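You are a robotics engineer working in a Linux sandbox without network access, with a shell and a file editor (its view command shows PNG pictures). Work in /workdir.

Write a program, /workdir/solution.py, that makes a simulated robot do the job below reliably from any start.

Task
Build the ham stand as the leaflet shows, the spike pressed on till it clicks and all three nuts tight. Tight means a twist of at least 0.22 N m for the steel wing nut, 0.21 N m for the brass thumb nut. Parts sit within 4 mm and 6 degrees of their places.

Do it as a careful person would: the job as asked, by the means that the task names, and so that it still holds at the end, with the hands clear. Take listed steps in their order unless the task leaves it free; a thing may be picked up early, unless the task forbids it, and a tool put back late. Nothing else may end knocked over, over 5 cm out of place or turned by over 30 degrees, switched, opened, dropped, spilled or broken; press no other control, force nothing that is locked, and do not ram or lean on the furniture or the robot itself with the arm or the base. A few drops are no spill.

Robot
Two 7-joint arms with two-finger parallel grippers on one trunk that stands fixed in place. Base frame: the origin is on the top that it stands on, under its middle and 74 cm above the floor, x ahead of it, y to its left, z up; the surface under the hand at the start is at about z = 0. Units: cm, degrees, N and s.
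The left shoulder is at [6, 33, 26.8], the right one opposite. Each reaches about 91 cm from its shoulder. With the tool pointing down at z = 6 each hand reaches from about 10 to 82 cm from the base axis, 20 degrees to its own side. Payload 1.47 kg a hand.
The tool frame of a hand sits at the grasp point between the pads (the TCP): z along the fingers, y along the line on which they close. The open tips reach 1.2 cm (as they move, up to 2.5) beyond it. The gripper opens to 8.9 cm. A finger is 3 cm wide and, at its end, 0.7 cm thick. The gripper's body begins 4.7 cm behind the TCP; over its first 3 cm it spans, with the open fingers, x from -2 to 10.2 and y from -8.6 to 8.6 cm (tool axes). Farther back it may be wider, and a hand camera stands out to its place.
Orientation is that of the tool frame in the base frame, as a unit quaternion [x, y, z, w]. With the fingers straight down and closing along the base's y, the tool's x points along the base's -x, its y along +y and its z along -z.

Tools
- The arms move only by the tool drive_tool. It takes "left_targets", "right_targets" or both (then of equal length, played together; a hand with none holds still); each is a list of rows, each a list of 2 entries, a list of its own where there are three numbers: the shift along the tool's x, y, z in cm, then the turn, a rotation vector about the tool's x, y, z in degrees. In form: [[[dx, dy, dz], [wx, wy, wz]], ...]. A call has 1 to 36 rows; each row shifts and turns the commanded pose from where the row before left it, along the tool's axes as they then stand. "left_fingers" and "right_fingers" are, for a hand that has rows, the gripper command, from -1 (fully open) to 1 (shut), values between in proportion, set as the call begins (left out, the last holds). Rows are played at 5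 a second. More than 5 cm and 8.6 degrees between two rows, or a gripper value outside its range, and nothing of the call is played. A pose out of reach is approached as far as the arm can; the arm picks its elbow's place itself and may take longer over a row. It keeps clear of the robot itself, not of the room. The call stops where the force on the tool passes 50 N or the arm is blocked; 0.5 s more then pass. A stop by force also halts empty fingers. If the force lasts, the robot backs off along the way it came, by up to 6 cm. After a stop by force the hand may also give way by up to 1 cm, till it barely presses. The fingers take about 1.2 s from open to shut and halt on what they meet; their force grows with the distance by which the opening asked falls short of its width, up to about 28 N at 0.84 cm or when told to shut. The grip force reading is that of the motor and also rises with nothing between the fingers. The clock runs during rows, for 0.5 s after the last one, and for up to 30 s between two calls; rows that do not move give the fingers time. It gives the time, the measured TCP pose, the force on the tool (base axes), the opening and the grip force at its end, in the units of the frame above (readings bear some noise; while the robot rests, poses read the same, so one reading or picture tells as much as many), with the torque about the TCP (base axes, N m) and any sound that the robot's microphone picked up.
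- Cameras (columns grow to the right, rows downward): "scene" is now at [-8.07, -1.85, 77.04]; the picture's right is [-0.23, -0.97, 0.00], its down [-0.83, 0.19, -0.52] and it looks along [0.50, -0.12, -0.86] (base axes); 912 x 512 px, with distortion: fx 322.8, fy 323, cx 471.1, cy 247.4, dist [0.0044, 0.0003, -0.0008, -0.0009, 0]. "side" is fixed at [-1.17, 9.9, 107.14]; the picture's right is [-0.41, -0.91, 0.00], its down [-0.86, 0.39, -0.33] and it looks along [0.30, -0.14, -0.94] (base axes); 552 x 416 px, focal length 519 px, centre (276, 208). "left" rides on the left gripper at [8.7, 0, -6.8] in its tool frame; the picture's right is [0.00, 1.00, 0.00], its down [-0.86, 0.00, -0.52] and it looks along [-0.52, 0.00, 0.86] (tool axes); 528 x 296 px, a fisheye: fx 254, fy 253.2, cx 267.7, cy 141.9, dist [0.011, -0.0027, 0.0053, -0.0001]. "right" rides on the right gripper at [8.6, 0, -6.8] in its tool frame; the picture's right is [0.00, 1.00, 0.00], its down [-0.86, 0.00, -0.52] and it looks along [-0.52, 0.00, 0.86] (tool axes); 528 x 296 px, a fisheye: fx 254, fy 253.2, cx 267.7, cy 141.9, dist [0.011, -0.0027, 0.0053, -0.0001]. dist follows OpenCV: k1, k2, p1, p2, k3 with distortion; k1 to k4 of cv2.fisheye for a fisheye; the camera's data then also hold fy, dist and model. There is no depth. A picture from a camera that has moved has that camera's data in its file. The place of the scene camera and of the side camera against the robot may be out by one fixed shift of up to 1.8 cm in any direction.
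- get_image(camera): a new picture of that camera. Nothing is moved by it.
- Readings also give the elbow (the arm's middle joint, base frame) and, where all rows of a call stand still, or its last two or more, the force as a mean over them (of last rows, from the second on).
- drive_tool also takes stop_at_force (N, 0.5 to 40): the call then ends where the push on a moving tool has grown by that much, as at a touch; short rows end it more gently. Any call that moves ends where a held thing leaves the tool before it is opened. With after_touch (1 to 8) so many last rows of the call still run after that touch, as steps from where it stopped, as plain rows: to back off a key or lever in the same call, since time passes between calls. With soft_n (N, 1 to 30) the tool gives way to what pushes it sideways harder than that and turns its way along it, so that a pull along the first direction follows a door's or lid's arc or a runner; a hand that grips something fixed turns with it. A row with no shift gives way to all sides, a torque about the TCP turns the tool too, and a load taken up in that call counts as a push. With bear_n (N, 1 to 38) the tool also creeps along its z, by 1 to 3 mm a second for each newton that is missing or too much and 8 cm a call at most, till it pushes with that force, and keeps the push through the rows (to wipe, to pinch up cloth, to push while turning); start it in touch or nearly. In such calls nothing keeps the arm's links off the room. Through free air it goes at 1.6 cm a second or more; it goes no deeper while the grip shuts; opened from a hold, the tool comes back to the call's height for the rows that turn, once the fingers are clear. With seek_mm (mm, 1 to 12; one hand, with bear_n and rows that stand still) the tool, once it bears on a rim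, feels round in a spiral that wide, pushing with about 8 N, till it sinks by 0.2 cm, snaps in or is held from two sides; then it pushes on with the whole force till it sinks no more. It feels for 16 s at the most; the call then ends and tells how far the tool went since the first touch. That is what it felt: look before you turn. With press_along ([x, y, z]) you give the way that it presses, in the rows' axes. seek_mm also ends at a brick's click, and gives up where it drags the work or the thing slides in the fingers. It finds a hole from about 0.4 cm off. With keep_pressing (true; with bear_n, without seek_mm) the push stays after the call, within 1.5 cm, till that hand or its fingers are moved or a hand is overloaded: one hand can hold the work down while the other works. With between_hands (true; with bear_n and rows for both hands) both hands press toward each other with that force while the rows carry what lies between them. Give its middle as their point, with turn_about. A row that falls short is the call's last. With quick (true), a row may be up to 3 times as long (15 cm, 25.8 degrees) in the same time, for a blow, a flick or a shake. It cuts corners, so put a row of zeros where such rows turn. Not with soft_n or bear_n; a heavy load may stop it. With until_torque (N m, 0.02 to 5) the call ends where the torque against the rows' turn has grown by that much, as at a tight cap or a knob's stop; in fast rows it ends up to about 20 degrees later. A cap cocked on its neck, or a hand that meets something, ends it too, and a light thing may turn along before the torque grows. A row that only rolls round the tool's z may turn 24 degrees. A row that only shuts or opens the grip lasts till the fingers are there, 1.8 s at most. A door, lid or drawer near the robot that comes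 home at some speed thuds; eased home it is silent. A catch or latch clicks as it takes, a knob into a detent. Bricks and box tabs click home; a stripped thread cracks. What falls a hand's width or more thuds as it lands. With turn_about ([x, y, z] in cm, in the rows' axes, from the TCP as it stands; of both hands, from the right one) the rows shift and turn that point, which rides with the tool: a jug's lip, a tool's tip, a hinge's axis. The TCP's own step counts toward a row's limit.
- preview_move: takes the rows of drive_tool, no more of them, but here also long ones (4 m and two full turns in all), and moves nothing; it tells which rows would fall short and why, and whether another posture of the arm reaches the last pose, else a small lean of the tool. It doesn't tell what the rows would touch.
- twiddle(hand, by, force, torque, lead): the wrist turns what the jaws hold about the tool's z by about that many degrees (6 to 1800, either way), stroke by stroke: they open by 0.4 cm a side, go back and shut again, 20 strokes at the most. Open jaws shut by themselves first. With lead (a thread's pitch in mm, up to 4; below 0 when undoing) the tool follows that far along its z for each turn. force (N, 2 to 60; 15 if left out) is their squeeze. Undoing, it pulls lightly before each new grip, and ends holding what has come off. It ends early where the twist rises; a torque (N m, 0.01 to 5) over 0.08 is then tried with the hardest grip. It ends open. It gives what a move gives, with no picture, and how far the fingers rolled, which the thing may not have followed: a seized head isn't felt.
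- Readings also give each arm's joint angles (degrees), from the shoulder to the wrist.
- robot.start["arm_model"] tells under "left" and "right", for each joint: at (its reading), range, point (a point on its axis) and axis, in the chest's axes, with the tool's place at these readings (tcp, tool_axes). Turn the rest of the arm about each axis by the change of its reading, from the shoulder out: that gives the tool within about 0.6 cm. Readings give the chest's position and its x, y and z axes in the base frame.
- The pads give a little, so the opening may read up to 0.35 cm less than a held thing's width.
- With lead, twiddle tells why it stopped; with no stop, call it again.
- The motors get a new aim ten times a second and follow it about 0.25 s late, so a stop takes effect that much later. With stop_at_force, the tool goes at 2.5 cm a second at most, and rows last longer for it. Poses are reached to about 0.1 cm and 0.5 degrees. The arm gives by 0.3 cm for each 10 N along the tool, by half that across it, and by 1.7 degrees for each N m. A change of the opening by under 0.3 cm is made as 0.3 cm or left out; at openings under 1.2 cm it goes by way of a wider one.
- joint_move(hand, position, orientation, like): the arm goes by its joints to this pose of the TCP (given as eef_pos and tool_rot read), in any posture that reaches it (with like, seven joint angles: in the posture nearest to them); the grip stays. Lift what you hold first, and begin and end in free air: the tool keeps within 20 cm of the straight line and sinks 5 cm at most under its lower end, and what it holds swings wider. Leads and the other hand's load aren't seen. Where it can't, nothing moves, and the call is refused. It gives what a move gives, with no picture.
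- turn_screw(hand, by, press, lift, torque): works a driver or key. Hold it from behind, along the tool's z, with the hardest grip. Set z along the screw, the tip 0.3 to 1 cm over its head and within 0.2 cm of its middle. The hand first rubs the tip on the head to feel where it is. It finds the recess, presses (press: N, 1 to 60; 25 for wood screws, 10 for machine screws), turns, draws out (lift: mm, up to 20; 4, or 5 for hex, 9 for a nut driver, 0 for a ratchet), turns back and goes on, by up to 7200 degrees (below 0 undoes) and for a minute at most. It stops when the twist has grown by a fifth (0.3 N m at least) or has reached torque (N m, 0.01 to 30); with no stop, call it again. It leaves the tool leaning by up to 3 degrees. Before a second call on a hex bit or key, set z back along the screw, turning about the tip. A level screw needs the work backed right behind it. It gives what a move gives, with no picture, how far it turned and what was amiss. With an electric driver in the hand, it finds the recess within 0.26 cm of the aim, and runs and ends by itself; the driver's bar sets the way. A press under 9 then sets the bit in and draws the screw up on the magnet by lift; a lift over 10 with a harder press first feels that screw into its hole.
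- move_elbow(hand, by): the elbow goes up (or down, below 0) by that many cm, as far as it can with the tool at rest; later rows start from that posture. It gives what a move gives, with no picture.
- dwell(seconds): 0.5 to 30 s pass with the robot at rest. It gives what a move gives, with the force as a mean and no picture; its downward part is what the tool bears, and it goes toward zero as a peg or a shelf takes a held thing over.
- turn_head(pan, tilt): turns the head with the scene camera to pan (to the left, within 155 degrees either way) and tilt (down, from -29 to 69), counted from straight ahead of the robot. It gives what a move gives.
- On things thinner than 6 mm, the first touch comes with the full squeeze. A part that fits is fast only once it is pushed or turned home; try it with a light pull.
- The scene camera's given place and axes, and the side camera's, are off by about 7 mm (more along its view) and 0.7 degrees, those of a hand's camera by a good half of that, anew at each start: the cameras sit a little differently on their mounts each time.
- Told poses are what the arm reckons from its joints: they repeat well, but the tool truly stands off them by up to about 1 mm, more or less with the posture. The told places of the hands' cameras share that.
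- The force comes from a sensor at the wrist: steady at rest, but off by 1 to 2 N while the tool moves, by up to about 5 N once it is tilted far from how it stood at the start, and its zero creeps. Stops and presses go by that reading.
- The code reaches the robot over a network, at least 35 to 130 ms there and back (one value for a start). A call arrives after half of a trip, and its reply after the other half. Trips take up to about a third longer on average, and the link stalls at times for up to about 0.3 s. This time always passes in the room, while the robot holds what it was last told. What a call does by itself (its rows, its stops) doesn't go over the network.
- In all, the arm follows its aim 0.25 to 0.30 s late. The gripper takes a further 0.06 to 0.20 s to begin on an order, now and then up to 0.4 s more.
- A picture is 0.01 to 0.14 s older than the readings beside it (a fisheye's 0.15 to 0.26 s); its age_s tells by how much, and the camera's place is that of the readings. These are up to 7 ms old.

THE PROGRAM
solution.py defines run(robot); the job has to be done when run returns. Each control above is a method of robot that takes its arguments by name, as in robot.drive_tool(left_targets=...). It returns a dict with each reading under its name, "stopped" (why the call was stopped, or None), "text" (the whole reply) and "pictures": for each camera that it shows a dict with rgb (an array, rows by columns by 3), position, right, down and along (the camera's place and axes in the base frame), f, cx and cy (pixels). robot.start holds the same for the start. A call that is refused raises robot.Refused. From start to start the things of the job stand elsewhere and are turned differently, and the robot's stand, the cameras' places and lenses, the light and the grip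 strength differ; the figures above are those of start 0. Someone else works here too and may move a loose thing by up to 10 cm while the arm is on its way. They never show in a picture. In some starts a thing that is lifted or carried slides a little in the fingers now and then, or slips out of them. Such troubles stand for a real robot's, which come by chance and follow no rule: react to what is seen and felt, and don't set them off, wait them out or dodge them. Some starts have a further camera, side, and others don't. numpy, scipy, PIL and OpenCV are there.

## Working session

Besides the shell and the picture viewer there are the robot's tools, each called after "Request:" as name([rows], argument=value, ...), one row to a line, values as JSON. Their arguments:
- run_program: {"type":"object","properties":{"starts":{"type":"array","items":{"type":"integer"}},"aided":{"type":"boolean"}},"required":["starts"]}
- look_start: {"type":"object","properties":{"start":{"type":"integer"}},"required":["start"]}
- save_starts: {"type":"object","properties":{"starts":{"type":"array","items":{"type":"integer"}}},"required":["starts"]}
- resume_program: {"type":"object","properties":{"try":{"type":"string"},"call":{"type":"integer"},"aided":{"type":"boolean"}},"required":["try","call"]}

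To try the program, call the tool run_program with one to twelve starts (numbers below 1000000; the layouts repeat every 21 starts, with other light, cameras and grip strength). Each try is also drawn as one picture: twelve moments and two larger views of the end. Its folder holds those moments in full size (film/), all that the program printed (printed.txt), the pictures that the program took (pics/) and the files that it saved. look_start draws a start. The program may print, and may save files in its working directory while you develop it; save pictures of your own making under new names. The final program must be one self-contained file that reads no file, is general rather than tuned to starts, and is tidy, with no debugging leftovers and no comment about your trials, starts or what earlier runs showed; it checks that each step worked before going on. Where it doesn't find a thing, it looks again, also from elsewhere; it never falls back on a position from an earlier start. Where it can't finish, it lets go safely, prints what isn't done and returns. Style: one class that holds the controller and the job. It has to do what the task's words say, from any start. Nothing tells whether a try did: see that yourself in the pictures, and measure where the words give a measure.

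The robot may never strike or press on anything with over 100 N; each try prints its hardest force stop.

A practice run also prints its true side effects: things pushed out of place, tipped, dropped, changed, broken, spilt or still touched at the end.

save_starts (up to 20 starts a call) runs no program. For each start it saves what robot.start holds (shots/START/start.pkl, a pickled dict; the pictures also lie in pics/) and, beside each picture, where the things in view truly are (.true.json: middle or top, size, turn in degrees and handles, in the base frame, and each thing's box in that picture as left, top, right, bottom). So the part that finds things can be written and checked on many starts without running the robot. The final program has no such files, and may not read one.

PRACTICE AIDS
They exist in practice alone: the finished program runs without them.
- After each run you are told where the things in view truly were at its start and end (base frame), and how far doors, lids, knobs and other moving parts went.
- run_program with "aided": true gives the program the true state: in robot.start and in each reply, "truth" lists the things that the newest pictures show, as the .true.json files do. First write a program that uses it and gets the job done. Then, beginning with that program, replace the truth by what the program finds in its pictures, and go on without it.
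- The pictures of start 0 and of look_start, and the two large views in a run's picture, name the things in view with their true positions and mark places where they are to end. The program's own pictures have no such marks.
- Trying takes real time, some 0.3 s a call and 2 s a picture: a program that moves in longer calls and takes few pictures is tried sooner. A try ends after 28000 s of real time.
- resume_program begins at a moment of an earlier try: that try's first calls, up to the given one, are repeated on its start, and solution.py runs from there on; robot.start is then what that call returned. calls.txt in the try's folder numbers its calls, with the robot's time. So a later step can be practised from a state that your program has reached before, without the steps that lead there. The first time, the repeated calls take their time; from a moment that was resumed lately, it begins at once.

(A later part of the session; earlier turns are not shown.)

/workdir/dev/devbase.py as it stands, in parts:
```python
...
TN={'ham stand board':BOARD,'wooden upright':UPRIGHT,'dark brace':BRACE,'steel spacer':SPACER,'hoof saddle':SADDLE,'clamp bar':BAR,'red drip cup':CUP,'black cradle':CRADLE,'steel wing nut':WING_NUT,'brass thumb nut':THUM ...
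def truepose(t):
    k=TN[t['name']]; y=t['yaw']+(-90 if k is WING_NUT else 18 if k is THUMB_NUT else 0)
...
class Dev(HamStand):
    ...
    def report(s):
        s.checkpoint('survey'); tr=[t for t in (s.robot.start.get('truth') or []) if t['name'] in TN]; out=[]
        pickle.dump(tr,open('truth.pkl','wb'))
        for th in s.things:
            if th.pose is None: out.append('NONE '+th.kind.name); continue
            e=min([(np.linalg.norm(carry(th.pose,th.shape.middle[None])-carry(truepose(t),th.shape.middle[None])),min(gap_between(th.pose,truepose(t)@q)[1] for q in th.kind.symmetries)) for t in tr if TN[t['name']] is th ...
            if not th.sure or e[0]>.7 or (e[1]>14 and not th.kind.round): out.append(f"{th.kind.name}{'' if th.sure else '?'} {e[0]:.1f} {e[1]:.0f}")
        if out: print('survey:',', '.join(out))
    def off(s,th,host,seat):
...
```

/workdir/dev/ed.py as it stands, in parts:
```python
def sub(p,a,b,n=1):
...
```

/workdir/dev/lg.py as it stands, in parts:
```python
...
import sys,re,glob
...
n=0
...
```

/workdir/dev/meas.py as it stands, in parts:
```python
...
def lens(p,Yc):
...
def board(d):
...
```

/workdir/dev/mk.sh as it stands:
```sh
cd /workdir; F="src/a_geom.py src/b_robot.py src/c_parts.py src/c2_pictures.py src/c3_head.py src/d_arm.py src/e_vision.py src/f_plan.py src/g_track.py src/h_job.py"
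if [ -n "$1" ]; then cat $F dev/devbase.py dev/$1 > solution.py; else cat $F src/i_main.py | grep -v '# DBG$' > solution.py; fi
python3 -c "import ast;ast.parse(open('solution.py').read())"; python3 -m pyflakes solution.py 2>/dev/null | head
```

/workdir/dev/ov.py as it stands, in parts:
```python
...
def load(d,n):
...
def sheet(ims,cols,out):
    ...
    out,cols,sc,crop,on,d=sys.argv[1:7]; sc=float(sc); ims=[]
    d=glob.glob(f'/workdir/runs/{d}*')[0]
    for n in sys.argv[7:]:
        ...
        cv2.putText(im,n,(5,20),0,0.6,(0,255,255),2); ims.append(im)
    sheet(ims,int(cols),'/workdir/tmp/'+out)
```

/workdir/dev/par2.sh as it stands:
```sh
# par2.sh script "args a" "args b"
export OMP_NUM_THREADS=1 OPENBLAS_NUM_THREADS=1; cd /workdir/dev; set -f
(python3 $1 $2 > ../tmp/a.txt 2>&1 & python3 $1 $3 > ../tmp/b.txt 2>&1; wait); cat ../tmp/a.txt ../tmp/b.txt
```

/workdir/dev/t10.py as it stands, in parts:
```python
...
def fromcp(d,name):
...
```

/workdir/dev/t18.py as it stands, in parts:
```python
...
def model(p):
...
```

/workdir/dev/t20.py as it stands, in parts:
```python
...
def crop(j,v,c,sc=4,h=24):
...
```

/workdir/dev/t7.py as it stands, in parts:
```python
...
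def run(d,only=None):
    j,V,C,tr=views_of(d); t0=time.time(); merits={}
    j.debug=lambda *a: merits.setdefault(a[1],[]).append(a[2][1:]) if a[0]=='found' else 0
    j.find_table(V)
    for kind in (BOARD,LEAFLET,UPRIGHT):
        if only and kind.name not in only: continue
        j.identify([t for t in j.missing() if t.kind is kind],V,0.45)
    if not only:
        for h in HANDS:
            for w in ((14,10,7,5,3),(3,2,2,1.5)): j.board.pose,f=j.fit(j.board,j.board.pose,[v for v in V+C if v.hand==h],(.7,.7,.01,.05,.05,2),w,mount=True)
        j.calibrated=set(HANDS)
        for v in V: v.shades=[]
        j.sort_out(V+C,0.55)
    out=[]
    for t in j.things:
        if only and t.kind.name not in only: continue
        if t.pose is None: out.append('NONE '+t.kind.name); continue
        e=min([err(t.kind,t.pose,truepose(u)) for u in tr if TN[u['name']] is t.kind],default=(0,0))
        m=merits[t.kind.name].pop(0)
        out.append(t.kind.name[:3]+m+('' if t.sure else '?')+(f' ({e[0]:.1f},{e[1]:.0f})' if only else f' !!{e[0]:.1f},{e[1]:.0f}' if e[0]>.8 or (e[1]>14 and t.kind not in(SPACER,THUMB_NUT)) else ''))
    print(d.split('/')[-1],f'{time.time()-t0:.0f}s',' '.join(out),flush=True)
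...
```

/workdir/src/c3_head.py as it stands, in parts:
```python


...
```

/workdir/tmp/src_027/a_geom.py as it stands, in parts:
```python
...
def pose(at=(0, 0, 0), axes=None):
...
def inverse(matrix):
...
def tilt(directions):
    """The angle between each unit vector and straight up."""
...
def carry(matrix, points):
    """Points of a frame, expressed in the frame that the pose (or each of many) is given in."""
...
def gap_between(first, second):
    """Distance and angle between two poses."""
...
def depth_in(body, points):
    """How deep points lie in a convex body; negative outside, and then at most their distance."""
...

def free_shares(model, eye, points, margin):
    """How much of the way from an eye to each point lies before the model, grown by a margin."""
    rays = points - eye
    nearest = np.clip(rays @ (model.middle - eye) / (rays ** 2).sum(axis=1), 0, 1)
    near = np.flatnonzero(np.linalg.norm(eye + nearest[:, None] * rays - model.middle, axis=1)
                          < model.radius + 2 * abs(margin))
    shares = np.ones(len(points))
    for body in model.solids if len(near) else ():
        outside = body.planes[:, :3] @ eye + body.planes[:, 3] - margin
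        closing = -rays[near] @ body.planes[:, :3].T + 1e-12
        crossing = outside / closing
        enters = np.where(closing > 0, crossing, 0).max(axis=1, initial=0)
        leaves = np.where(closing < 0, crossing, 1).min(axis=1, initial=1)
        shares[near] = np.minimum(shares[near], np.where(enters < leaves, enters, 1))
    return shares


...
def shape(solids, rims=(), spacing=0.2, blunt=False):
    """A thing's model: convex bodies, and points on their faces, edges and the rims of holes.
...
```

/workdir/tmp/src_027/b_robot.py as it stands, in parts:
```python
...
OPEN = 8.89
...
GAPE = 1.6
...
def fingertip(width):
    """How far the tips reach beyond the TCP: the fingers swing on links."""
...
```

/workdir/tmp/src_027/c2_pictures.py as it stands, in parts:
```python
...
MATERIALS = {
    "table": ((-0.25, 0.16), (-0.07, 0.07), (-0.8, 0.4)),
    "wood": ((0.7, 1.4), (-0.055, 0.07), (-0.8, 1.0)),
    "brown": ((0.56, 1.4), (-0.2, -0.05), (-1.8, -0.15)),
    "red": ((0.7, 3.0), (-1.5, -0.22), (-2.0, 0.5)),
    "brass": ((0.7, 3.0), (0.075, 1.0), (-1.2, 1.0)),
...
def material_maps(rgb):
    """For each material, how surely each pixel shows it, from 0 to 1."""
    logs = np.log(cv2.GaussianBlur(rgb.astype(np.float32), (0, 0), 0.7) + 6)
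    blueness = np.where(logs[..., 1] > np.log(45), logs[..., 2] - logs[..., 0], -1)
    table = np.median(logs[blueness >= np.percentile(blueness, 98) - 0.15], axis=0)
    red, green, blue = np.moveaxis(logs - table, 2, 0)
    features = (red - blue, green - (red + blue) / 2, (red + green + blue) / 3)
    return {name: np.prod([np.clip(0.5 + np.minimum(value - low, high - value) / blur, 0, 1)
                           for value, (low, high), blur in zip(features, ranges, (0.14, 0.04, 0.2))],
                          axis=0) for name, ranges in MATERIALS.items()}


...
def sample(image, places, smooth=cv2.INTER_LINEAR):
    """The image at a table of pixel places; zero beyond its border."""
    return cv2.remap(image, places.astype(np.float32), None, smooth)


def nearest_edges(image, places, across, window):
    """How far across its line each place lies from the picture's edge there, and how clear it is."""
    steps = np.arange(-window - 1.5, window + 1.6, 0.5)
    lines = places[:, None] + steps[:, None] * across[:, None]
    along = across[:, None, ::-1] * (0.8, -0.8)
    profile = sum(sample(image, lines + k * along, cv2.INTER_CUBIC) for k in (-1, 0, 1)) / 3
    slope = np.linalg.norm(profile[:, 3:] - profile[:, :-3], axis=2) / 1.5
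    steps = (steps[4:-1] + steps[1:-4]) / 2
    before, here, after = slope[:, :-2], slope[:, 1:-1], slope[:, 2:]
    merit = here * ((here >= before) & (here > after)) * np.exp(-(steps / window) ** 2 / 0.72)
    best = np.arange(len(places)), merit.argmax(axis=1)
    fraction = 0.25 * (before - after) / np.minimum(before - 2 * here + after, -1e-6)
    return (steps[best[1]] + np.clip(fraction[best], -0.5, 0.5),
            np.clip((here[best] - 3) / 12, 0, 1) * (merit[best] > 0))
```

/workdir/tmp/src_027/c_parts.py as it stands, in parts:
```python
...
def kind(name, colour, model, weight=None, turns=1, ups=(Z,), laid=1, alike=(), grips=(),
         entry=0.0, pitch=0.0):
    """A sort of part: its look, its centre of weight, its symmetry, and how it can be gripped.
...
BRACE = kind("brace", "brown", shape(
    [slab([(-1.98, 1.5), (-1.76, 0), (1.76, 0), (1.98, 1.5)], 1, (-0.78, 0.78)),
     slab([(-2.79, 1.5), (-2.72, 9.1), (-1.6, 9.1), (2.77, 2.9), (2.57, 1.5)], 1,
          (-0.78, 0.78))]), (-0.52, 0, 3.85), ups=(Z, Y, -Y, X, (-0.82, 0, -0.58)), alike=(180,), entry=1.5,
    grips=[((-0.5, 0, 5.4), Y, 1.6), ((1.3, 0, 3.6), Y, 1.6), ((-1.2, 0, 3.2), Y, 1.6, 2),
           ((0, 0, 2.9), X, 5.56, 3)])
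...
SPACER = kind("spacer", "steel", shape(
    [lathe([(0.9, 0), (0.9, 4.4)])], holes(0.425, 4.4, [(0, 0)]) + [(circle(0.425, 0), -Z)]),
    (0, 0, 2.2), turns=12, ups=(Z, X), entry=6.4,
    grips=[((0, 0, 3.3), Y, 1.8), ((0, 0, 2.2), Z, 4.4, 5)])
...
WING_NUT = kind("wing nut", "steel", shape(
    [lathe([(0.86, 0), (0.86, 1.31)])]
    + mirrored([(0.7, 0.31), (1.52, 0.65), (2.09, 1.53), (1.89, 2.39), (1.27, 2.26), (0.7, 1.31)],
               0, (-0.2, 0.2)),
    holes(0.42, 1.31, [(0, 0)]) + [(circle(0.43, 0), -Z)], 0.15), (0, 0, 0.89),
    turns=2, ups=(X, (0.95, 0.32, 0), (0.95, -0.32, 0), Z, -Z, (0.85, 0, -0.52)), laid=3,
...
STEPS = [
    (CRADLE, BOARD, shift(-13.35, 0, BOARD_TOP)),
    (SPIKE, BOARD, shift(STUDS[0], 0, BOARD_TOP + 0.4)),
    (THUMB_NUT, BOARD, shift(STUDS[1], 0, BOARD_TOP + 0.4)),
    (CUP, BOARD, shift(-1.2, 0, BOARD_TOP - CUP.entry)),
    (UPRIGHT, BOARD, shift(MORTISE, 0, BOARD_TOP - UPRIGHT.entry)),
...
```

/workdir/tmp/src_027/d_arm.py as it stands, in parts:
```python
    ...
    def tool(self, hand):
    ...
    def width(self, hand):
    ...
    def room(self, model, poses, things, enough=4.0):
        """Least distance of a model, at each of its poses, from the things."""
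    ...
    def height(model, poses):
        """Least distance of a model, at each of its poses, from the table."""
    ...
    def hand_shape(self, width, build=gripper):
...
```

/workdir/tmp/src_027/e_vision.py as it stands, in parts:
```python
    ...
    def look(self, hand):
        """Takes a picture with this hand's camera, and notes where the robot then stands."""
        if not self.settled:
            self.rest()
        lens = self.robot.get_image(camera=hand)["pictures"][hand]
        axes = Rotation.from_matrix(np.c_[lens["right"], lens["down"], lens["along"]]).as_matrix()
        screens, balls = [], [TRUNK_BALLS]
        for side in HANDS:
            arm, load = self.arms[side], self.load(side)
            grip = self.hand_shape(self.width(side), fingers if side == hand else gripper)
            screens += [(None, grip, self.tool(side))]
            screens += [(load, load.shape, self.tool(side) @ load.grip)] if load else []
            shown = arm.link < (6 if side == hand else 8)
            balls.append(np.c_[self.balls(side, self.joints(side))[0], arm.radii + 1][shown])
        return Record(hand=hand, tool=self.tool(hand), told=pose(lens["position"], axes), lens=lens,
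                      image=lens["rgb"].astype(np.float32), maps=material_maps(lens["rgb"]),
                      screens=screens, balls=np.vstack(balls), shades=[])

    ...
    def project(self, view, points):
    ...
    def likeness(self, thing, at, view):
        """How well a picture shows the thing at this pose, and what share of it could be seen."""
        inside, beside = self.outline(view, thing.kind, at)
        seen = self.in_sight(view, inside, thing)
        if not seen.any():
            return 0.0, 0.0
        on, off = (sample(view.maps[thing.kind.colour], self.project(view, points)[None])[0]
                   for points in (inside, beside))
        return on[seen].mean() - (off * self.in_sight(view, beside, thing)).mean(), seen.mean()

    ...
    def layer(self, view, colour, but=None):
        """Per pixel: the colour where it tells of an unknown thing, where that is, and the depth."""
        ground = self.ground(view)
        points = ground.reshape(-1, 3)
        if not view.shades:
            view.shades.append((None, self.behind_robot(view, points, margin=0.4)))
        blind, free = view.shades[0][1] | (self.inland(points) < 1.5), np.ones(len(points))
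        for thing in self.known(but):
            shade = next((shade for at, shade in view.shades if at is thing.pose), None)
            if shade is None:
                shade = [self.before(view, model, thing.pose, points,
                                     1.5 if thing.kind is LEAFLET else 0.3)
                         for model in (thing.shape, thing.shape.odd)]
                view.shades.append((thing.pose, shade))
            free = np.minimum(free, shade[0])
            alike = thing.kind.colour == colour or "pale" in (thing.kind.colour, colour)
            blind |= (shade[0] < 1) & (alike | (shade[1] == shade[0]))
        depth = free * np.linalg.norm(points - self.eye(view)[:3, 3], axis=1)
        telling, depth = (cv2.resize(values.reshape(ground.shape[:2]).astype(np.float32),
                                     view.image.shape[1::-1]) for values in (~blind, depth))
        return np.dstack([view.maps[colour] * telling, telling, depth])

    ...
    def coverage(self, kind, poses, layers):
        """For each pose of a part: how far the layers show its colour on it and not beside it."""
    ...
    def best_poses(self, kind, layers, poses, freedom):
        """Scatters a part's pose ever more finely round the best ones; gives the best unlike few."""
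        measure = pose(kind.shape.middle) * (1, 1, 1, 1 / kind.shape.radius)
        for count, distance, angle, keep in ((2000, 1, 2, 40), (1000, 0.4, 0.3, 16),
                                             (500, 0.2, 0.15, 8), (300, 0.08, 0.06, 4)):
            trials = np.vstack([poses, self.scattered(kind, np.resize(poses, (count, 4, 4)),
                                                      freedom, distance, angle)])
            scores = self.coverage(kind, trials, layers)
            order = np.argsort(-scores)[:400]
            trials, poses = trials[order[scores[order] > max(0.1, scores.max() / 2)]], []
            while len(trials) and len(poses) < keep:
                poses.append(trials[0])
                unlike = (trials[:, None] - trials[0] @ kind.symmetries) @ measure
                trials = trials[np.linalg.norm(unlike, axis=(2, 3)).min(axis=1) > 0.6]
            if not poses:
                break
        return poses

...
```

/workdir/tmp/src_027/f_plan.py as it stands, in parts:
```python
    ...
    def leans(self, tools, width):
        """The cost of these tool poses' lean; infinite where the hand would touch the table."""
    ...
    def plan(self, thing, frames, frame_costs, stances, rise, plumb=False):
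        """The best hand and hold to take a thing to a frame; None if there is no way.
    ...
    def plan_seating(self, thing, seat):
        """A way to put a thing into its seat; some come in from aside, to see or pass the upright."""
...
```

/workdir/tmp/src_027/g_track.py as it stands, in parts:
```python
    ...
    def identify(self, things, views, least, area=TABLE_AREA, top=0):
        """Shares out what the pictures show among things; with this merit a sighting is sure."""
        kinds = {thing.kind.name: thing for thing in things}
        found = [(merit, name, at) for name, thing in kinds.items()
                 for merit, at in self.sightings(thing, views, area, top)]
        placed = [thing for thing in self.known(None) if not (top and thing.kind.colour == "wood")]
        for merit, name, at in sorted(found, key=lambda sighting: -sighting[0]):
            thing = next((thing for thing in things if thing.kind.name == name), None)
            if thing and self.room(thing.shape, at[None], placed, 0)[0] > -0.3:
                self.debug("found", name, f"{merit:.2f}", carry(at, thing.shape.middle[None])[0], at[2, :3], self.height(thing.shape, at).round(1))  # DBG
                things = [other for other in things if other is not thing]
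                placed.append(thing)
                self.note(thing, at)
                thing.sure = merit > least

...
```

```bash
cd /workdir/dev; cat ed.py; python3 - <<'E'
from ed import *
sub(P,'''    """For each material, how surely each pixel shows it, from 0 to 1."""''','''    """For each material, how surely each pixel shows it, from 0 to 255."""''')
sub(P,'''    return {name: np.prod([np.clip(0.5 + np.minimum(value - low, high - value) / blur, 0, 1)
                           for value, (low, high), blur in zip(features, ranges, (0.14, 0.04, 0.2))],
                          axis=0) for name, ranges in MATERIALS.items()}''','''    return {name: np.uint8(255 * np.prod(
        [np.clip(0.5 + np.minimum(value - low, high - value) / blur, 0, 1)
         for value, (low, high), blur in zip(features, ranges, (0.14, 0.04, 0.2))], axis=0))
        for name, ranges in MATERIALS.items()}''')
sub(P,'''    return cv2.remap(image, places.astype(np.float32), None, smooth)''','''    return cv2.remap(np.asarray(image, np.float32), np.asarray(places, np.float32), None, smooth)''')
sub(P,'''    profile = sum(sample(image, lines + k * along, cv2.INTER_CUBIC) for k in (-1, 0, 1)) / 3''','''    profile = sample(image, np.hstack([lines - along, lines, lines + along]), cv2.INTER_CUBIC)
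    profile = profile.reshape(len(places), 3, len(steps), 3).mean(axis=1)''')
sub(V,'''image=lens["rgb"].astype(np.float32), maps=material_maps(lens["rgb"]),''','''image=lens["rgb"], maps=material_maps(lens["rgb"]),''')
sub(V,'''        on, off = (sample(view.maps[thing.kind.colour], self.project(view, points)[None])[0]
''','''        on, off = (sample(view.maps[thing.kind.colour], self.project(view, points)[None])[0] / 255
''')
sub(V,'''np.dstack([view.maps[colour] * telling, telling, depth])''','''np.dstack([view.maps[colour] * telling / 255, telling, depth])''')
sub(V,'''            scores = self.coverage(kind, trials, layers)
''','''            scores = np.concatenate([self.coverage(kind, some, layers)
                                     for some in np.array_split(trials, count // 250)])
''')
E
OMP_NUM_THREADS=1 python3 t29.py
```

```text
def sub(p,a,b,n=1):
    p='/workdir/src/'+p; s=open(p).read(); assert s.count(a)>=1,(p,a); assert n!=1 or s.count(a)==1,(p,a,s.count(a)); open(p,'w').write(s.replace(a,b))
def between(p,a,b,new):
    p='/workdir/src/'+p; s=open(p).read(); i=s.index(a); k=s.index(b,i) if b else len(s); open(p,'w').write(s[:i]+new+s[k:])
A,B,C,P,H3,D,V,F,G,H='a_geom.py b_robot.py c_parts.py c2_pictures.py c3_head.py d_arm.py e_vision.py f_plan.py g_track.py h_job.py'.split()
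libs 81
module 110
views 22 157
027_start14 25s boa.91 lea.88 cra.76 spi.74 bra.82 dri.71 upr.82 bra.75 bra.75 sad.83 spa.75 spa.55? cla.88 win.75 win.71
run 278
```

```bash
cd /workdir/dev; cat > t30.py <<'E'
from t10 import *
j=fromcp(sys.argv[1],'done4'); kind,hk,seat=STEPS[5]; S=j.board.pose@seat
for th in j.things:
    if th.kind is BRACE:
        print(th.pose[:3,3],th.pose[2,:3],th.sure,tilt(th.pose[:3,2]),j.height(th.shape,th.pose))
        p=j.plan_seating(th,S); print('seat',p and p.cost)
        at=th.pose; th.pose=None; p=j.plan_seating(th,S); print('seat free',p and p.cost); th.pose=at
        for g in kind.grips:
            free=j.room(j.hand_shape(min(g.width+GAPE,OPEN)),th.pose@g.tools,[th],0.4)>0.3
            print('  free',free.sum(),np.isfinite(j.leans(th.pose@g.tools,g.width)).sum())
E
bash par2.sh t30.py 027_start14 027_start22
```

```text
[ 39.22 -56.58   0.09] [0. 0. 1.] True 0.16135187351368152 0.08464036710397081
seat None
seat free 1.0026759984208176
  free 2732 1114
  free 2482 1035
  free 2694 1007
  free 2370 956
[ 39.22 -56.58   0.09] [0. 0. 1.] True 0.17762442613349558 0.08362874532824839
seat None
seat free 1.0026759984208176
  free 2732 1115
  free 2482 1036
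  free 2694 1007
  free 2370 956
[ 25.47 -24.43  -0.01] [0. 0. 1.] True 0.1131886507017367 -0.011967162780248905
seat None
seat free 0.8319848233010242
  free 2732 1112
  free 2482 1028
  free 2694 997
  free 2370 946
[ 25.47 -24.43  -0.01] [0. 0. 1.] True 0.0961712584464497 -0.01176317295930706
seat None
seat free 0.8319848233010242
  free 2732 1112
  free 2482 1028
  free 2694 997
  free 2370 946
```

```bash
cd /workdir/dev; python3 - <<'E'
from ed import *
sub(G,'''            if thing and self.room(thing.shape, at[None], placed, 0)[0] > -0.3:
''','''            if thing and not any(overlap(thing.shape, at, other) > 0.15 for other in placed):
''')
sub(A,'''def free_shares(model''','''def overlap(model, at, thing):
    """What share of a model at this pose would lie inside a thing."""
    points = carry(inverse(thing.pose) @ at, model.skin - 0.2 * model.facing)
    return np.mean(np.max([depth_in(body, points) for body in thing.shape.solids], axis=0) > 0)


def free_shares(model''')
s=open('t7.py').read()
s=s.replace("        e=min([err(t.kind,t.pose,truepose(u)) for u in tr if TN[u['name']] is t.kind],default=(0,0))\n","        e,k=min([(err(t.kind,t.pose,truepose(u)),k) for k,u in enumerate(tr) if TN[u['name']] is t.kind],default=((0,0),None))\n        if k is not None and e[0]<3: tr=tr[:k]+tr[k+1:] if t.kind not in (BRACE,SPACER,WING_NUT) or sum(TN[u['name']] is t.kind for u in tr)>1 else tr\n")
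open('t7.py','w').write(s)
s=open('devbase.py').read()
s=s.replace("""            e=min([(np.linalg.norm(carry(th.pose,th.shape.middle[None])-carry(truepose(t),th.shape.middle[None])),min(gap_between(th.pose,truepose(t)@q)[1] for q in th.kind.symmetries)) for t in tr if TN[t['name']] is th.kind],default=(0,0))
""","""            e=min([(np.linalg.norm(carry(th.pose,th.shape.middle[None])-carry(truepose(t),th.shape.middle[None])),min(gap_between(th.pose,truepose(t)@q)[1] for q in th.kind.symmetries)) for t in tr if TN[t['name']] is th.kind],default=(0,0))
            if any(u is not th and u.pose is not None and u.kind is th.kind and gap_between(u.pose,th.pose)[0]<1.5 for u in s.things): out.append('TWICE '+th.kind.name)
""").replace("(e[1]>14 and not th.kind.round)","(e[1]>22 and not th.kind.round)")
open('devbase.py','w').write(s)
E
bash par2.sh t7.py "027_start1[4-8]" "027_start19 027_start2[0234]"
```

```text
027_start14 27s boa.91 lea.88 cra.76 spi.74 bra.82 dri.71 upr.82 bra.75 bra.74 sad.83 spa.75 spa.55? cla.88 win.75 win.71
027_start15 25s boa.87 lea.77 cra.67 spi.77 bra.83 dri.79 upr.79 bra.72 bra.71 sad.81 spa.70 spa.63 cla.83 win.81 win.80
027_start16 28s boa.87 lea.72 cra.76 spi.62 bra.81 dri.78 upr.82 bra.73 bra.70 sad.84 spa.76 spa.69 cla.89 win.82 win.68
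027_start17 26s boa.89 lea.82 cra.78 spi.80 bra.78 dri.83 upr.83 bra.77 bra.73 sad.86 spa.73 spa.69 cla.82 win.75 win.70
027_start18 26s boa.90 lea.86 cra.70 spi.70 bra.81 dri.74 upr.83 bra.74 bra.71 sad.75 spa.73 spa.52? cla.85 win.80 win.79
027_start19 27s boa.89 lea.79 cra.70 spi.78 bra.79 dri.74 upr.83 bra.79 bra.70 sad.77 spa.78 spa.64 cla.84 win.79 win.78
027_start20 24s boa.88 lea.81 cra.77 spi.82 bra.84 dri.80 upr.86 bra.71 bra.66 sad.83 spa.79 spa.73 cla.81 win.81 win.78
027_start22 30s boa.91 lea.81 cra.65 spi.75 bra.81 dri.79 upr.84 bra.82 bra.72 sad.86 spa.72 spa.72 cla.87 win.78 win.72
027_start23 26s boa.90 lea.85 cra.75 spi.75 bra.81 dri.85 upr.85 bra.78 bra.72 sad.84 spa.72 spa.56 cla.86 win.71 !!0.2,19 win.71
027_start24 27s boa.90 lea.83 cra.74 spi.75 bra.84 dri.83 upr.84 bra.79 bra.75 sad.85 spa.73 spa.69 cla.87 win.74 win.60 !!0.1,18
```

```bash
cd /workdir/dev; python3 lg.py 027_start15 300 420 d | cut -c1-170 | head -50; echo; python3 lg.py 027_start19 240 330 d | cut -c1-170 | head -40
```

```text
 300#  confirm spike 0.79 [0.99 1. ] [-0.08 -0.07 0. ] [-0.38 0.01 -0.14]
 303#  confirm spike 0.93 [0.89 1. ] [ 0.02 -0.02 0. ] [-0.07 0.05 -0.03]
 305#  gripped 1.56 1.6 27.6 [-0.5 -0.1 0.9]
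 308#  held spike 0.88 [-0.01 0.05 -0.02] [ 0.07 0.12 -0. ]
311 t=None preview_move {right: 3x[[0 0 1.67] [0 0 -0]]} -> None None None None [every row is in reach]
 313#  held spike 0.81 [0.02 0.02 0.01] [ 0. 0.02 -0. ]
315 t=469.2 D {right: 23x[[0 0 0.1] 0] saf: 2} -> [33.52 23.94 2.79] [-0.4 0.1 0.8] [-0.01 -0.07 0] 1.56 [stopped in row 11 (right hand): the force on the tool changed by
 315#  set down -0.05564077337735318
 319#  confirm spike 0.88 [0.97 1. ] [-0.08 -0.13 -0.01] [ 1.72 -0. -0.64]
 319#  plan spike right False 0.8 1.6 [32.5 24. 1.25] 110.0
324 t=None preview_move {right: 4x[[0.01 0 1.78] 0]} -> None None None None [every row is in reach]
 326#  confirm spike 0.89 [0.99 1. ] [-0.02 -0. 0. ] [ 0.05 -0.04 0.02]
 329#  confirm spike 0.80 [0.98 1. ] [ 0.02 -0.03 0.01] [-1.3 0.06 -0.5 ]
 331#  gripped 1.56 1.6 28.1 [-0.4 0.3 0.7]
 334#  held spike 0.76 [-0.04 0.03 -0.04] [ 0.05 0.03 -0. ]
336 t=None preview_move {right: 3x[[0 0 1.67] [0 0 -0]]} -> None None None None [every row is in reach]
 338#  held spike 0.85 [-0. 0.02 -0. ] [0.02 0.05 0. ]
340 t=499.4 D {right: 23x[[0 0 0.1] 0] saf: 2} -> [33.28 24.02 2.85] [-0.3 0 1.4] [0.04 -0.06 0] 1.56 [stopped in row 10 (right hand): the force on the tool changed by as
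 340#  set down -0.014322961168670822
 344#  confirm spike 0.86 [1. 1.] [ 0.05 -0.14 0. ] [ 2.26 0.04 -0.84]
 344#  plan spike right False 0.8 1.6 [32.5 24. 1.25] 110.0
347 t=None preview_move {right: 4x[[0.01 0 1.75] [0 0 0]]} -> None None None None [every row is in reach]
 349#  confirm spike 0.86 [0.97 1. ] [ 0. -0.02 -0.02] [0.21 0. 0.08]
 352#  confirm spike 0.83 [0.96 1. ] [0.02 0.02 0. ] [ 1.57 -0.02 0.58]
 354#  gripped 1.6 1.6 28.0 [-0.5 -0.2 0.9]
 357#  held spike 0.73 [-0. -0.03 -0.01] [-0.09 0.02 0. ]
359 t=None preview_move {right: 3x[[0 0.04 1.67] [0 0 0]]} -> None None None None [every row is in reach]
 361#  held spike 0.90 [-0.01 0. -0.02] [-0.04 0.08 0. ]
363 t=527.0 D {right: 23x[[0 0 0.1] 0] saf: 2} -> [33.41 24.07 2.83] [-0.1 0.2 0.9] [0.01 -0.02 0.02] 1.6 [stopped in row 11 (right hand): the force on the tool changed b
 363#  set down 0.005044967187137317
 367#  confirm spike 0.83 [1. 1.] [-0.05 -0.17 -0.01] [ 2.98 -0.01 -1.12]
 367#  plan spike right False 0.8 1.6 [32.5 24. 1.25] 110.0
370 t=None preview_move {right: 4x[[0.01 0.03 1.75] [0 0 -0]]} -> None None None None [every row is in reach]
 372#  confirm spike 0.83 [1. 1.] [ 0.02 0.05 -0.02] [0.29 0.04 0.11]
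 375#  confirm spike 0.88 [1. 1.] [ 0.02 -0.03 0.02] [-1.34 0.02 -0.5 ]
 377#  gripped 1.6 1.6 28.2 [ 0. -0.1 0.8]
 380#  held spike 0.84 [ 0.01 0.03 -0.01] [0.09 0.03 0. ]
382 t=None preview_move {right: 3x[[-0.01 0.01 1.67] [0 0 -0]]} -> None None None None [every row is in reach]
 384#  held spike 0.82 [0.02 0.03 0.01] [0.08 0.01 0. ]
386 t=554.0 D {right: 23x[[0 0 0.1] 0] saf: 2} -> [33.44 24.0 2.8] [-0.4 -0.2 0.6] [0.06 -0.07 -0.01] 1.6 [stopped in row 11 (right hand): the force on the tool changed b
 386#  set down -0.004993315841577806
 390#  confirm spike 0.87 [0.99 1. ] [-0.01 -0.18 0. ] [ 1.43 0.04 -0.53]
 390#  plan spike right False 0.8 1.6 [32.5 24. 1.25] 110.0
393 t=None preview_move {right: 4x[[0.01 0 1.75] [0 0 0]]} -> None None None None [every row is in reach]
 395#  confirm spike 0.89 [1. 1.] [-0.02 0.02 -0.03] [-0.73 0.06 -0.27]
 398#  confirm spike 0.86 [1. 1.] [ 0.02 -0.02 0.01] [-0.47 0.05 -0.17]
 400#  gripped 1.56 1.6 27.4 [-0.7 -0.1 2. ]
 403#  held spike 0.79 [0.05 0.03 0.04] [ 0.04 -0. 0. ]
405 t=None preview_move {right: 3x[[0 -0.01 1.67] [0 0 -0]]} -> None None None None [every row is in reach]
 407#  held spike 0.89 [0.06 0.01 0.04] [ 0.04 -0.01 0. ]

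 270#  found spacer 0.70 [ 49.57 -39.23 2.16] [ 0. -0. 1.] -0.0
 270#  plan spike left False 1.6 1.6 [40.87 10.87 0.8 ] 90.0
273 t=None preview_move {left: 4x[[0.01 0 1.75] 0]} -> None None None None [every row is in reach]
 275#  confirm spike 0.67 [0.94 1. ] [ 0.08 0.01 -0.03] [-1.72 0.04 -0. ]
 278#  confirm spike 0.91 [0.98 1. ] [ 0.01 0.06 -0.02] [ 0.75 0. -0. ]
 280#  gripped 1.56 1.6 28.2 [0. 0.6 0.5]
 283#  held spike 0.92 [-0. -0.01 0. ] [0.07 0.09 0. ]
285 t=None preview_move {left: 3x[[-0.02 0.02 1.7] [0 0 -0]]} -> None None None None [every row is in reach]
 287#  held spike 0.86 [ 0. -0.01 0. ] [-0.03 0.08 0. ]
289 t=423.6 D {left: 23x[[0 0 0.1] 0] saf: 2} -> [41.52 11.57 2.94] [-0.4 0.5 0.2] [-0.04 -0.03 -0.01] 1.56 [stopped in row 10 (left hand): the force on the tool changed 
 289#  set down -0.10233340144895864
 293#  confirm spike 0.67 [0.97 1. ] [-0.14 0.01 -0.02] [-0.23 0. 0. ]
 293#  plan spike left False 1.6 1.6 [40.87 10.87 0.8 ] 90.0
296 t=None preview_move {left: 4x[[0 0 1.75] 0]} -> None None None None [every row is in reach]
 298#  confirm spike 0.66 [0.96 1. ] [ 0. 0.03 -0.02] [-0.01 -0.01 0. ]
 301#  confirm spike 0.85 [0.95 1. ] [ 0.03 0.01 -0.03] [-0.14 -0. -0. ]
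 303#  gripped 1.56 1.6 27.7 [-0.6 0.3 0. ]
 306#  held spike 0.90 [-0.02 -0.01 0.02] [-0.06 0.09 0. ]
308 t=None preview_move {left: 3x[[0 -0.01 1.67] [0 0 -0]]} -> None None None None [every row is in reach]
 310#  held spike 0.91 [-0.02 -0.02 0.01] [-0.07 0.08 0. ]
312 t=451.4 D {left: 23x[[0 0 0.1] 0] saf: 2} -> [41.54 11.51 2.87] [0 0.5 0.5] [-0.07 -0.01 -0.01] 1.56 [stopped in row 11 (left hand): the force on the tool changed by 
 312#  set down -0.07153692858299443
 316#  confirm spike 0.69 [0.95 1. ] [-0.1 -0.01 -0.02] [ 0.95 0. -0. ]
 316#  plan spike left False 1.6 1.6 [40.87 10.87 0.8 ] 90.0
319 t=None preview_move {left: 4x[[0 -0.01 1.75] [0 0 -0]]} -> None None None None [every row is in reach]
 321#  confirm spike 0.72 [0.96 1. ] [ 0. -0.01 -0.02] [ 0.91 -0.01 0. ]
 324#  confirm spike 0.91 [0.9 1. ] [ 0.03 0.05 -0.03] [0.07 0.01 0. ]
 326#  gripped 1.56 1.6 27.5 [-0.2 0.5 -0.1]
 329#  held spike 0.90 [-0.01 0. 0.01] [-0.06 0.02 0. ]
```

```bash
cd /workdir/dev; python3 lg.py 027_start16 195 336 d | grep -v preview | cut -c1-150 | head -30; python3 lg.py 027_start16 195 336 a | grep pic | tr '\n' ' '; echo;  python3 lg.py 027_start18 340 500 d | grep -v preview | cut -c1-150 | head -30;  python3 lg.py 027_start18 340 450 a | grep pic | tr '\n' ' '
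```

```text
 237#  found spacer 0.77 [ 5.58 13.04 2.17] [ 0. -0. 1.] -0.0
 250#  found spike 0.52 [ 28.87 -24.2 0.94] [ 1. -0. 0.] 0.1
 316#  found spike 0.55 [ 28.95 -24.21 0.97] [ 1. -0. 0.] 0.2
 316#  plan spike right False 10.7 1.6 [ 30.39 -24.39 0.27] 20.0
 322#  confirm spike 0.54 [0.84 1. ] [-0.39 -0.4 0. ] [-2.48 0.01 0. ]
 325#  confirm spike 0.47 [0.91 1. ] [ 0.05 0.3 -0.01] [ 2.58 -0.02 -0.01]
 327#  gripped 1.48 1.6 27.7 [0. 0.2 0.2]
 330#  held spike 0.41 [ 0.25 -0.06 0.09] [ -0.05 -22.11 -0.01]
 330#  SETBACK no hand can move the spike
 331#  held spike 0.66 [0.05 0. 0.04] [-0.04 -6.14 -0. ]
 331#  SETBACK no hand can move the spike
 332#  held spike 0.64 [ 0. -0. 0.] [-0. -0.09 -0.01]
 332#  SETBACK no hand can move the spike
 333#  held spike 0.62 [ 0. 0. -0.] [-0.07 -0.04 0.01]
 333#  SETBACK no hand can move the spike
 334#  held spike 0.62 [ 0. 0. -0.] [-0.07 -0.04 0. ]
 334#  SETBACK no hand can move the spike
 335#  held spike 0.68 [-0. 0.01 0. ] [-0.06 -0.07 0. ]
 335#  SETBACK no hand can move the spike
 336#  held spike 0.58 [-0. -0.01 0.01] [ 0.02 -0.11 -0. ]
 336#  SETBACK no hand can move the spike
195 pic l 199 pic l 202 pic l 205 pic l 209 pic r 212 pic r 215 pic r 218 pic r 222 pic r 227 pic l 230 pic l 234 pic l 237 pic l 240 pic r 243 pic r 246 pic r 250 pic r 260 pic l 263 pic l 266 pic l 271 pic l 274 pic l 277 pic l 280 pic l 283 pic l 287 pic l 291 pic r 294 pic r 297 pic r 300 pic r 303 pic r 306 pic r 309 pic r 312 pic r 316 pic r 322 pic r 325 pic r 330 pic r 331 pic r 332 pic r 333 pic r 334 pic r 335 pic r 336 pic r 
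 378#  found spacer 0.77 [ 12.93 -62.66 2.23] [0. 0. 1.] 0.0
 378#  found spacer 0.68 [ 12.92 -62.67 2.24] [ 0.01 -0.01 1. ] 0.0
 392#  gone brass thumb nut [0. 0.28 0. 0. ] [0. 1. 0. 0.]
 392#  found spike 0.53 [ 39.28 -22.49 2.87] [ 0.11 0. -0.99] 1.3
 451#  found brass thumb nut 0.64 [ 6.17 -12.28 1.56] [ 0.01 -0. -1. ] 0.6
 466#  gone brass thumb nut [0. 0.26 0. 0. ] [0. 1. 0. 0.]
 466#  found spike 0.51 [ 39.29 -22.57 2.86] [ 0.14 -0. -0.99] 1.3
 466#  plan spike right False 4.7 1.6 [48.61 8. 1.72] 120.0
 472#  confirm spike 0.44 [0.29 1. ] [-0.13 0.57 -0.03] [-0. 0. 0.]
 475#  confirm spike 0.44 [0.13 1. ] [-0.38 0.58 0.01] [ 0.01 0. -0. ]
 477#  gripped 1.76 1.6 28.2 [-1. 0.1 0.4]
 480#  held spike 0.54 [1.09 0.01 1.01] [ 0.01 -5.92 0. ]
 486#  held spike 0.69 [ 0.04 -0.01 0. ] [ 0.02 0.07 -0. ]
488 t=797.8 D {right: 23x[[0.01 0 0.1] 0] saf: 2} -> [48.52 8.1 3.83] [-0.8 -0.2 0.5] [-0.01 -0.09 0.01] 1.76 [stopped in row 9 (right hand): the forc
 488#  set down 0.0511077181194195
 492#  confirm spike 0.69 [0.71 1. ] [-0.24 -0.14 0. ] [-0.63 -0. 0.23]
342 pic l 345 pic l 349 pic l 352 pic r 355 pic r 358 pic r 361 pic r 364 pic r 369 pic r 372 pic r 375 pic r 378 pic r 382 pic r 386 pic r 389 pic r 392 pic r 396 pic r 400 pic r 404 pic l 408 pic l 411 pic l 414 pic l 417 pic l 420 pic l 423 pic r 426 pic r 429 pic r 432 pic r 436 pic r 441 pic r 444 pic r 448 pic r 
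```

```bash
cd /workdir/dev; cat t24.py; cat > crop.py <<'E'
# crop.py out run x,y,z half scale n...: crops round a point
from ov import *
out,d,p,half,sc=sys.argv[1:6]; p=np.array([eval(p)],float); half=int(half); sc=int(sc); ims=[]
d=glob.glob(f'/workdir/runs/{d}*')[0]
for n in sys.argv[6:]:
    j,v=load(d,n); u=j.project(v,p)[0].round().astype(int); im=v.lens['rgb'][...,::-1]
    if not (0<u[0]<528 and 0<u[1]<296): continue
    im=np.pad(im,((half,half),(half,half),(0,0)))[u[1]:u[1]+2*half,u[0]:u[0]+2*half][::-1,::-1]
    im=cv2.resize(np.ascontiguousarray(im),None,fx=sc,fy=sc,interpolation=cv2.INTER_CUBIC); cv2.putText(im,n,(3,15),0,0.5,(0,255,255),1); ims.append(im)
sheet(ims,max(1,1300//(2*half*sc)),'/workdir/tmp/'+out)
E
python3 crop.py a.png 027_start16 29.8,53.9,1.6 25 4 195 199 202 205 227 230 234 237 260 263 266 271 274 277; python3 crop.py b.png 027_start18 24.8,-4.1,4.7 25 4 342 345 349 352 355 358 361 364 369 372 375 378; python3 -c "
import cv2,numpy as np
a,b=[cv2.imread('/workdir/tmp/'+f) for f in('a.png','b.png')]; cv2.imwrite('/workdir/tmp/c.png',np.vstack([a,b]))"
```

```text
# drop datasets: t24.py run:k ...
from ov import *
cv2.setNumThreads(1)
for a in sys.argv[1:]:
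    d,k=a.split(':'); d='/workdir/runs/'+d; ix,Vn,Cn,tr=pickle.load(open(f'{d}/drop{k}.pkl','rb'))
    j,_=load(d,Cn[-1]); th=j.things[ix]; th.sure=False
    V=[replay(j,f'{d}/v{n:04d}.pkl') for n in Vn]; C=[replay(j,f'{d}/v{n:04d}.pkl') for n in Cn[:4]]
    c=np.array(tr['centre']); print(a,th.kind.name,c,tr.get('size'))
    for name,views,area,top in(('close',C,(c[:2]-16,c[:2]+16),9),('far',V,TABLE_AREA,7)):
        t0=time.time(); S=sorted(j.sightings(th,views,area,top),key=lambda s:-s[0]); out=[]; seen=[]
        for m,at in S:
            if any(err(th.kind,at,b)[0]<1 and err(th.kind,at,b)[1]<20 for b in seen): continue
            seen.append(at); cs=carry(at,th.shape.corners); out.append(f"{m:.2f} d{np.linalg.norm(carry(at,th.shape.middle[None])[0]-c):.1f} up{at[2,:3].round(1).tolist()} h{cs[:,2].min():.1f}")
        print('  ',name,f'{time.time()-t0:.0f}s',' | '.join(out[:4]),flush=True)
```

View /workdir/tmp/c.png

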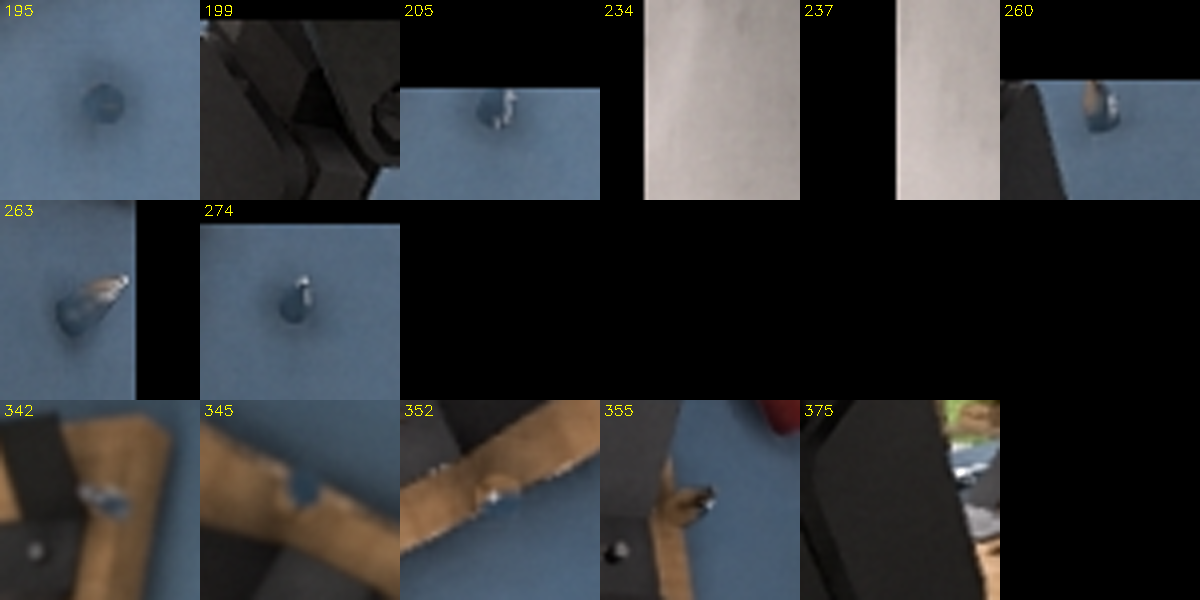

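```bash
cd /workdir/dev; python3 lg.py 027_start16 165 237 d | grep -v preview | cut -c1-150 | head; python3 lg.py 027_start16 165 195 a | grep pic | tr '\n' ' '; echo; python3 lg.py 027_start18 190 378 d | grep -E "plan|found|gone|DROP|SETB" | cut -c1-150 | head -20; echo; python3 lg.py 027_start20 105 260 d | grep -E "plan|found|gone|DROP|SETB" | cut -c1-150 | head -20; echo; python3 lg.py 027_start23 232 256 d | grep -v preview | cut -c1-150 | head -20; echo;  python3 lg.py 027_start24 1280 1480 d | grep -E "plan|found|gone|DROP|SETB|seated|sunk" | cut -c1-150 | head -20
```

```text
 166#  confirm spike 0.75 [1. 1.] [ 0.02 -0.02 0.01] [-0.01 0.02 0. ]
 168#  gripped 1.57 1.6 28.0 [ 0. -0.3 0.3]
 171#  held spike 0.96 [ 0. -0. -0.02] [0.02 0.15 0. ]
 174#  DROP spike [29.61 45.4 11.7 ]
 174#  SETBACK the spike has left the fingers
 189#  gone spacer [ 0. -0.01 0. 0. ] [0. 1. 0. 0.]
 189#  found spike 0.28 [25.29 29.66 7.5 ] [ 0.59 -0. 0.8 ] 5.7
 237#  found spacer 0.77 [ 5.58 13.04 2.17] [ 0. -0. 1.] -0.0
166 pic l 171 pic l 179 pic l 182 pic l 185 pic l 189 pic l 192 pic l 195 pic l 
 195#  plan spike right False 3.9 1.6 [48.4 8. 0.8] 90.0
 222#  plan spike right False 1.5 1.6 [48.4 8. 0.8] 90.0
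 245#  plan spike right False 1.5 1.6 [48.4 8. 0.8] 90.0
 266#  plan spike right False 7.8 1.6 [57.61 8.39 0.27] 20.0
 291#  plan spike left True 0.7 1.6 [27.06 -8.54 3.45] 0.0
 312#  DROP spike [24.81 -4.16 14.75]
 312#  SETBACK the spike has left the fingers
 331#  gone spacer [0. 0.12 0.39 0.16] [0. 1. 1. 1.]
 331#  gone spacer [0. 0.09 0. 0. ] [0. 1. 0. 0.]
 331#  found spike 0.35 [19.86 -2.12 1.66] [-0. -0. 1.] 0.1
 378#  found spacer 0.77 [ 12.93 -62.66 2.23] [0. 0. 1.] 0.0
 378#  found spacer 0.68 [ 12.92 -62.67 2.24] [ 0.01 -0.01 1. ] 0.0

 109#  plan spike left False 2.8 1.6 [16.87 -9.13 0.8 ] 90.0
 136#  plan spike left False 9.7 1.6 [ 33.61 -31.61 0.27] 20.0
 165#  plan spike left True 3.1 1.6 [27.85 40.84 3.47] 0.0
 183#  DROP spike [50.74 33.71 43.78]
 183#  SETBACK the spike has left the fingers
 197#  gone brass thumb nut [0.29 0. 0. 0. ] [1. 0. 0. 0.]
 197#  found spike 0.72 [36.32 42.8 0.73] [1. 0. 0.] -0.1
 242#  gone spacer [0. 0.05 0. 0. ] [0. 1. 0. 0.]
 242#  gone spacer [0. 0.19 0. 0. ] [0. 1. 0. 0.]
 242#  found brass thumb nut 0.83 [31.65 62.22 0.87] [-0. 0. 1.] -0.0

 232#  seated cradle 0.90 [-0.05 -0.04 0.03] [-0.18 0.03 -0.12]
 232#  [cp done0 call 232]
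 232#  plan spike left False 2.4 1.6 [30. 6.4 0.8] 90.0
 240#  confirm spike 0.76 [0.95 1. ] [ 0.09 0.06 -0.01] [ 4.08 -0.01 -0. ]
 243#  confirm spike 0.84 [0.89 1. ] [-0.15 0.05 -0.02] [-4.15 -0.04 0.01]
 245#  gripped 1.56 1.6 27.3 [0.2 0.5 0.4]
 248#  held spike 0.55 [-0.01 0.06 0.01] [ 0.06 -0.11 0. ]
 253#  held spike 0.78 [0.8 0.05 0.16] [ 0.11 -60.29 0.07]
 253#  SETBACK the spike has shifted in the fingers
 254#  held spike 0.67 [ 0.01 -0.01 0.01] [ 0.01 -0.27 0.01]
 254#  SETBACK no hand can move the spike
 255#  held spike 0.85 [ 0.01 -0.01 0.01] [-0.02 -0.25 -0.01]
 255#  SETBACK no hand can move the spike
 256#  held spike 0.70 [ 0.01 -0. 0. ] [-0. -0.18 0.02]
 256#  SETBACK no hand can move the spike

 1299#  sunk [0. 0.02 0.08] [ 0.31 -0.03 0.27] F[-0.1 0.2 4. ]
 1303#  seated spacer 0.91 [ 0.02 -0.02 0.39] [ 0.1 0.96 -0.04]
 1303#  SETBACK the spacer does not sit in its place
 1320#  found spacer 0.32 [25.19 -9.69 24.02] [0.32 0. 0.95] 21.7
 1369#  gone wing nut [0. 0. 0. 0.] [0. 0. 1. 0.]
 1413#  found wing nut 0.80 [ 23.72 -50.25 0.85] [1. 0. 0.] -0.0
 1425#  SETBACK no spacer is to be seen
 1437#  found spacer 0.37 [58.15 25.13 6.89] [1. 0. 0.09] 5.8
```

```bash
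cd /workdir/dev; python3 ov.py a.png 3 3 "(130,260,200,330)" 1 027_start23 248 253 256; cat > t31.py <<'E'
from ov import *
j,v=load('/workdir/runs/027_start23',256); th=j.load('left'); print(th.grip.round(2),th.plan.width,j.width('left'),fingertip(1.6))
print((j.tool('left')@th.grip).round(2))
for r,c,st in th.kind.stances:
    t=st@inverse(th.grip); l=tilt(-t[:3,2])
    if l<76 and abs(t[2,1])<.1: print(int(r),round(c,1),'lean',round(l),'h',j.height(j.hand_shape(1.6),t).round(2),end=' | ')
E
python3 t31.py
```

```text
[[ 0.87  0.    0.49 -0.17]
 [-0.   -1.    0.    0.04]
 [ 0.49 -0.   -0.87  2.31]
 [ 0.    0.    0.    1.  ]] 1.6 1.56 2.499090833947008
[[-0.   -1.    0.01 30.04]
 [ 0.87  0.    0.49  7.12]
 [-0.49  0.    0.87  5.62]
 [ 0.    0.    0.    1.  ]]
0 0.0 lean 30 h -0.85 | 0 0.6 lean 30 h -0.9 | 0 0.6 lean 30 h -0.91 | 0 0.0 lean 30 h -0.85 | 0 0.6 lean 25 h -0.68 | 0 1.2 lean 20 h -0.5 | 0 1.9 lean 15 h -0.32 | 0 2.5 lean 10 h -0.14 | 90 5.0 lean 20 h -0.16 | 89 4.4 lean 25 h -0.25 | 90 3.8 lean 30 h -0.34 | 89 3.1 lean 35 h -0.42 | 89 2.5 lean 40 h -0.51 | 90 1.9 lean 45 h -0.58 | 89 1.2 lean 50 h -1.59 | 90 0.6 lean 55 h -2.73 | 89 0.0 lean 60 h -3.91 | 89 0.6 lean 65 h -5.1 | 90 1.2 lean 70 h -6.26 | 89 1.9 lean 75 h -7.37 | 0 2.5 lean 50 h -0.9 | 0 1.9 lean 45 h -0.9 | 0 1.2 lean 40 h -0.89 | 0 0.6 lean 35 h -0.87 | 
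```

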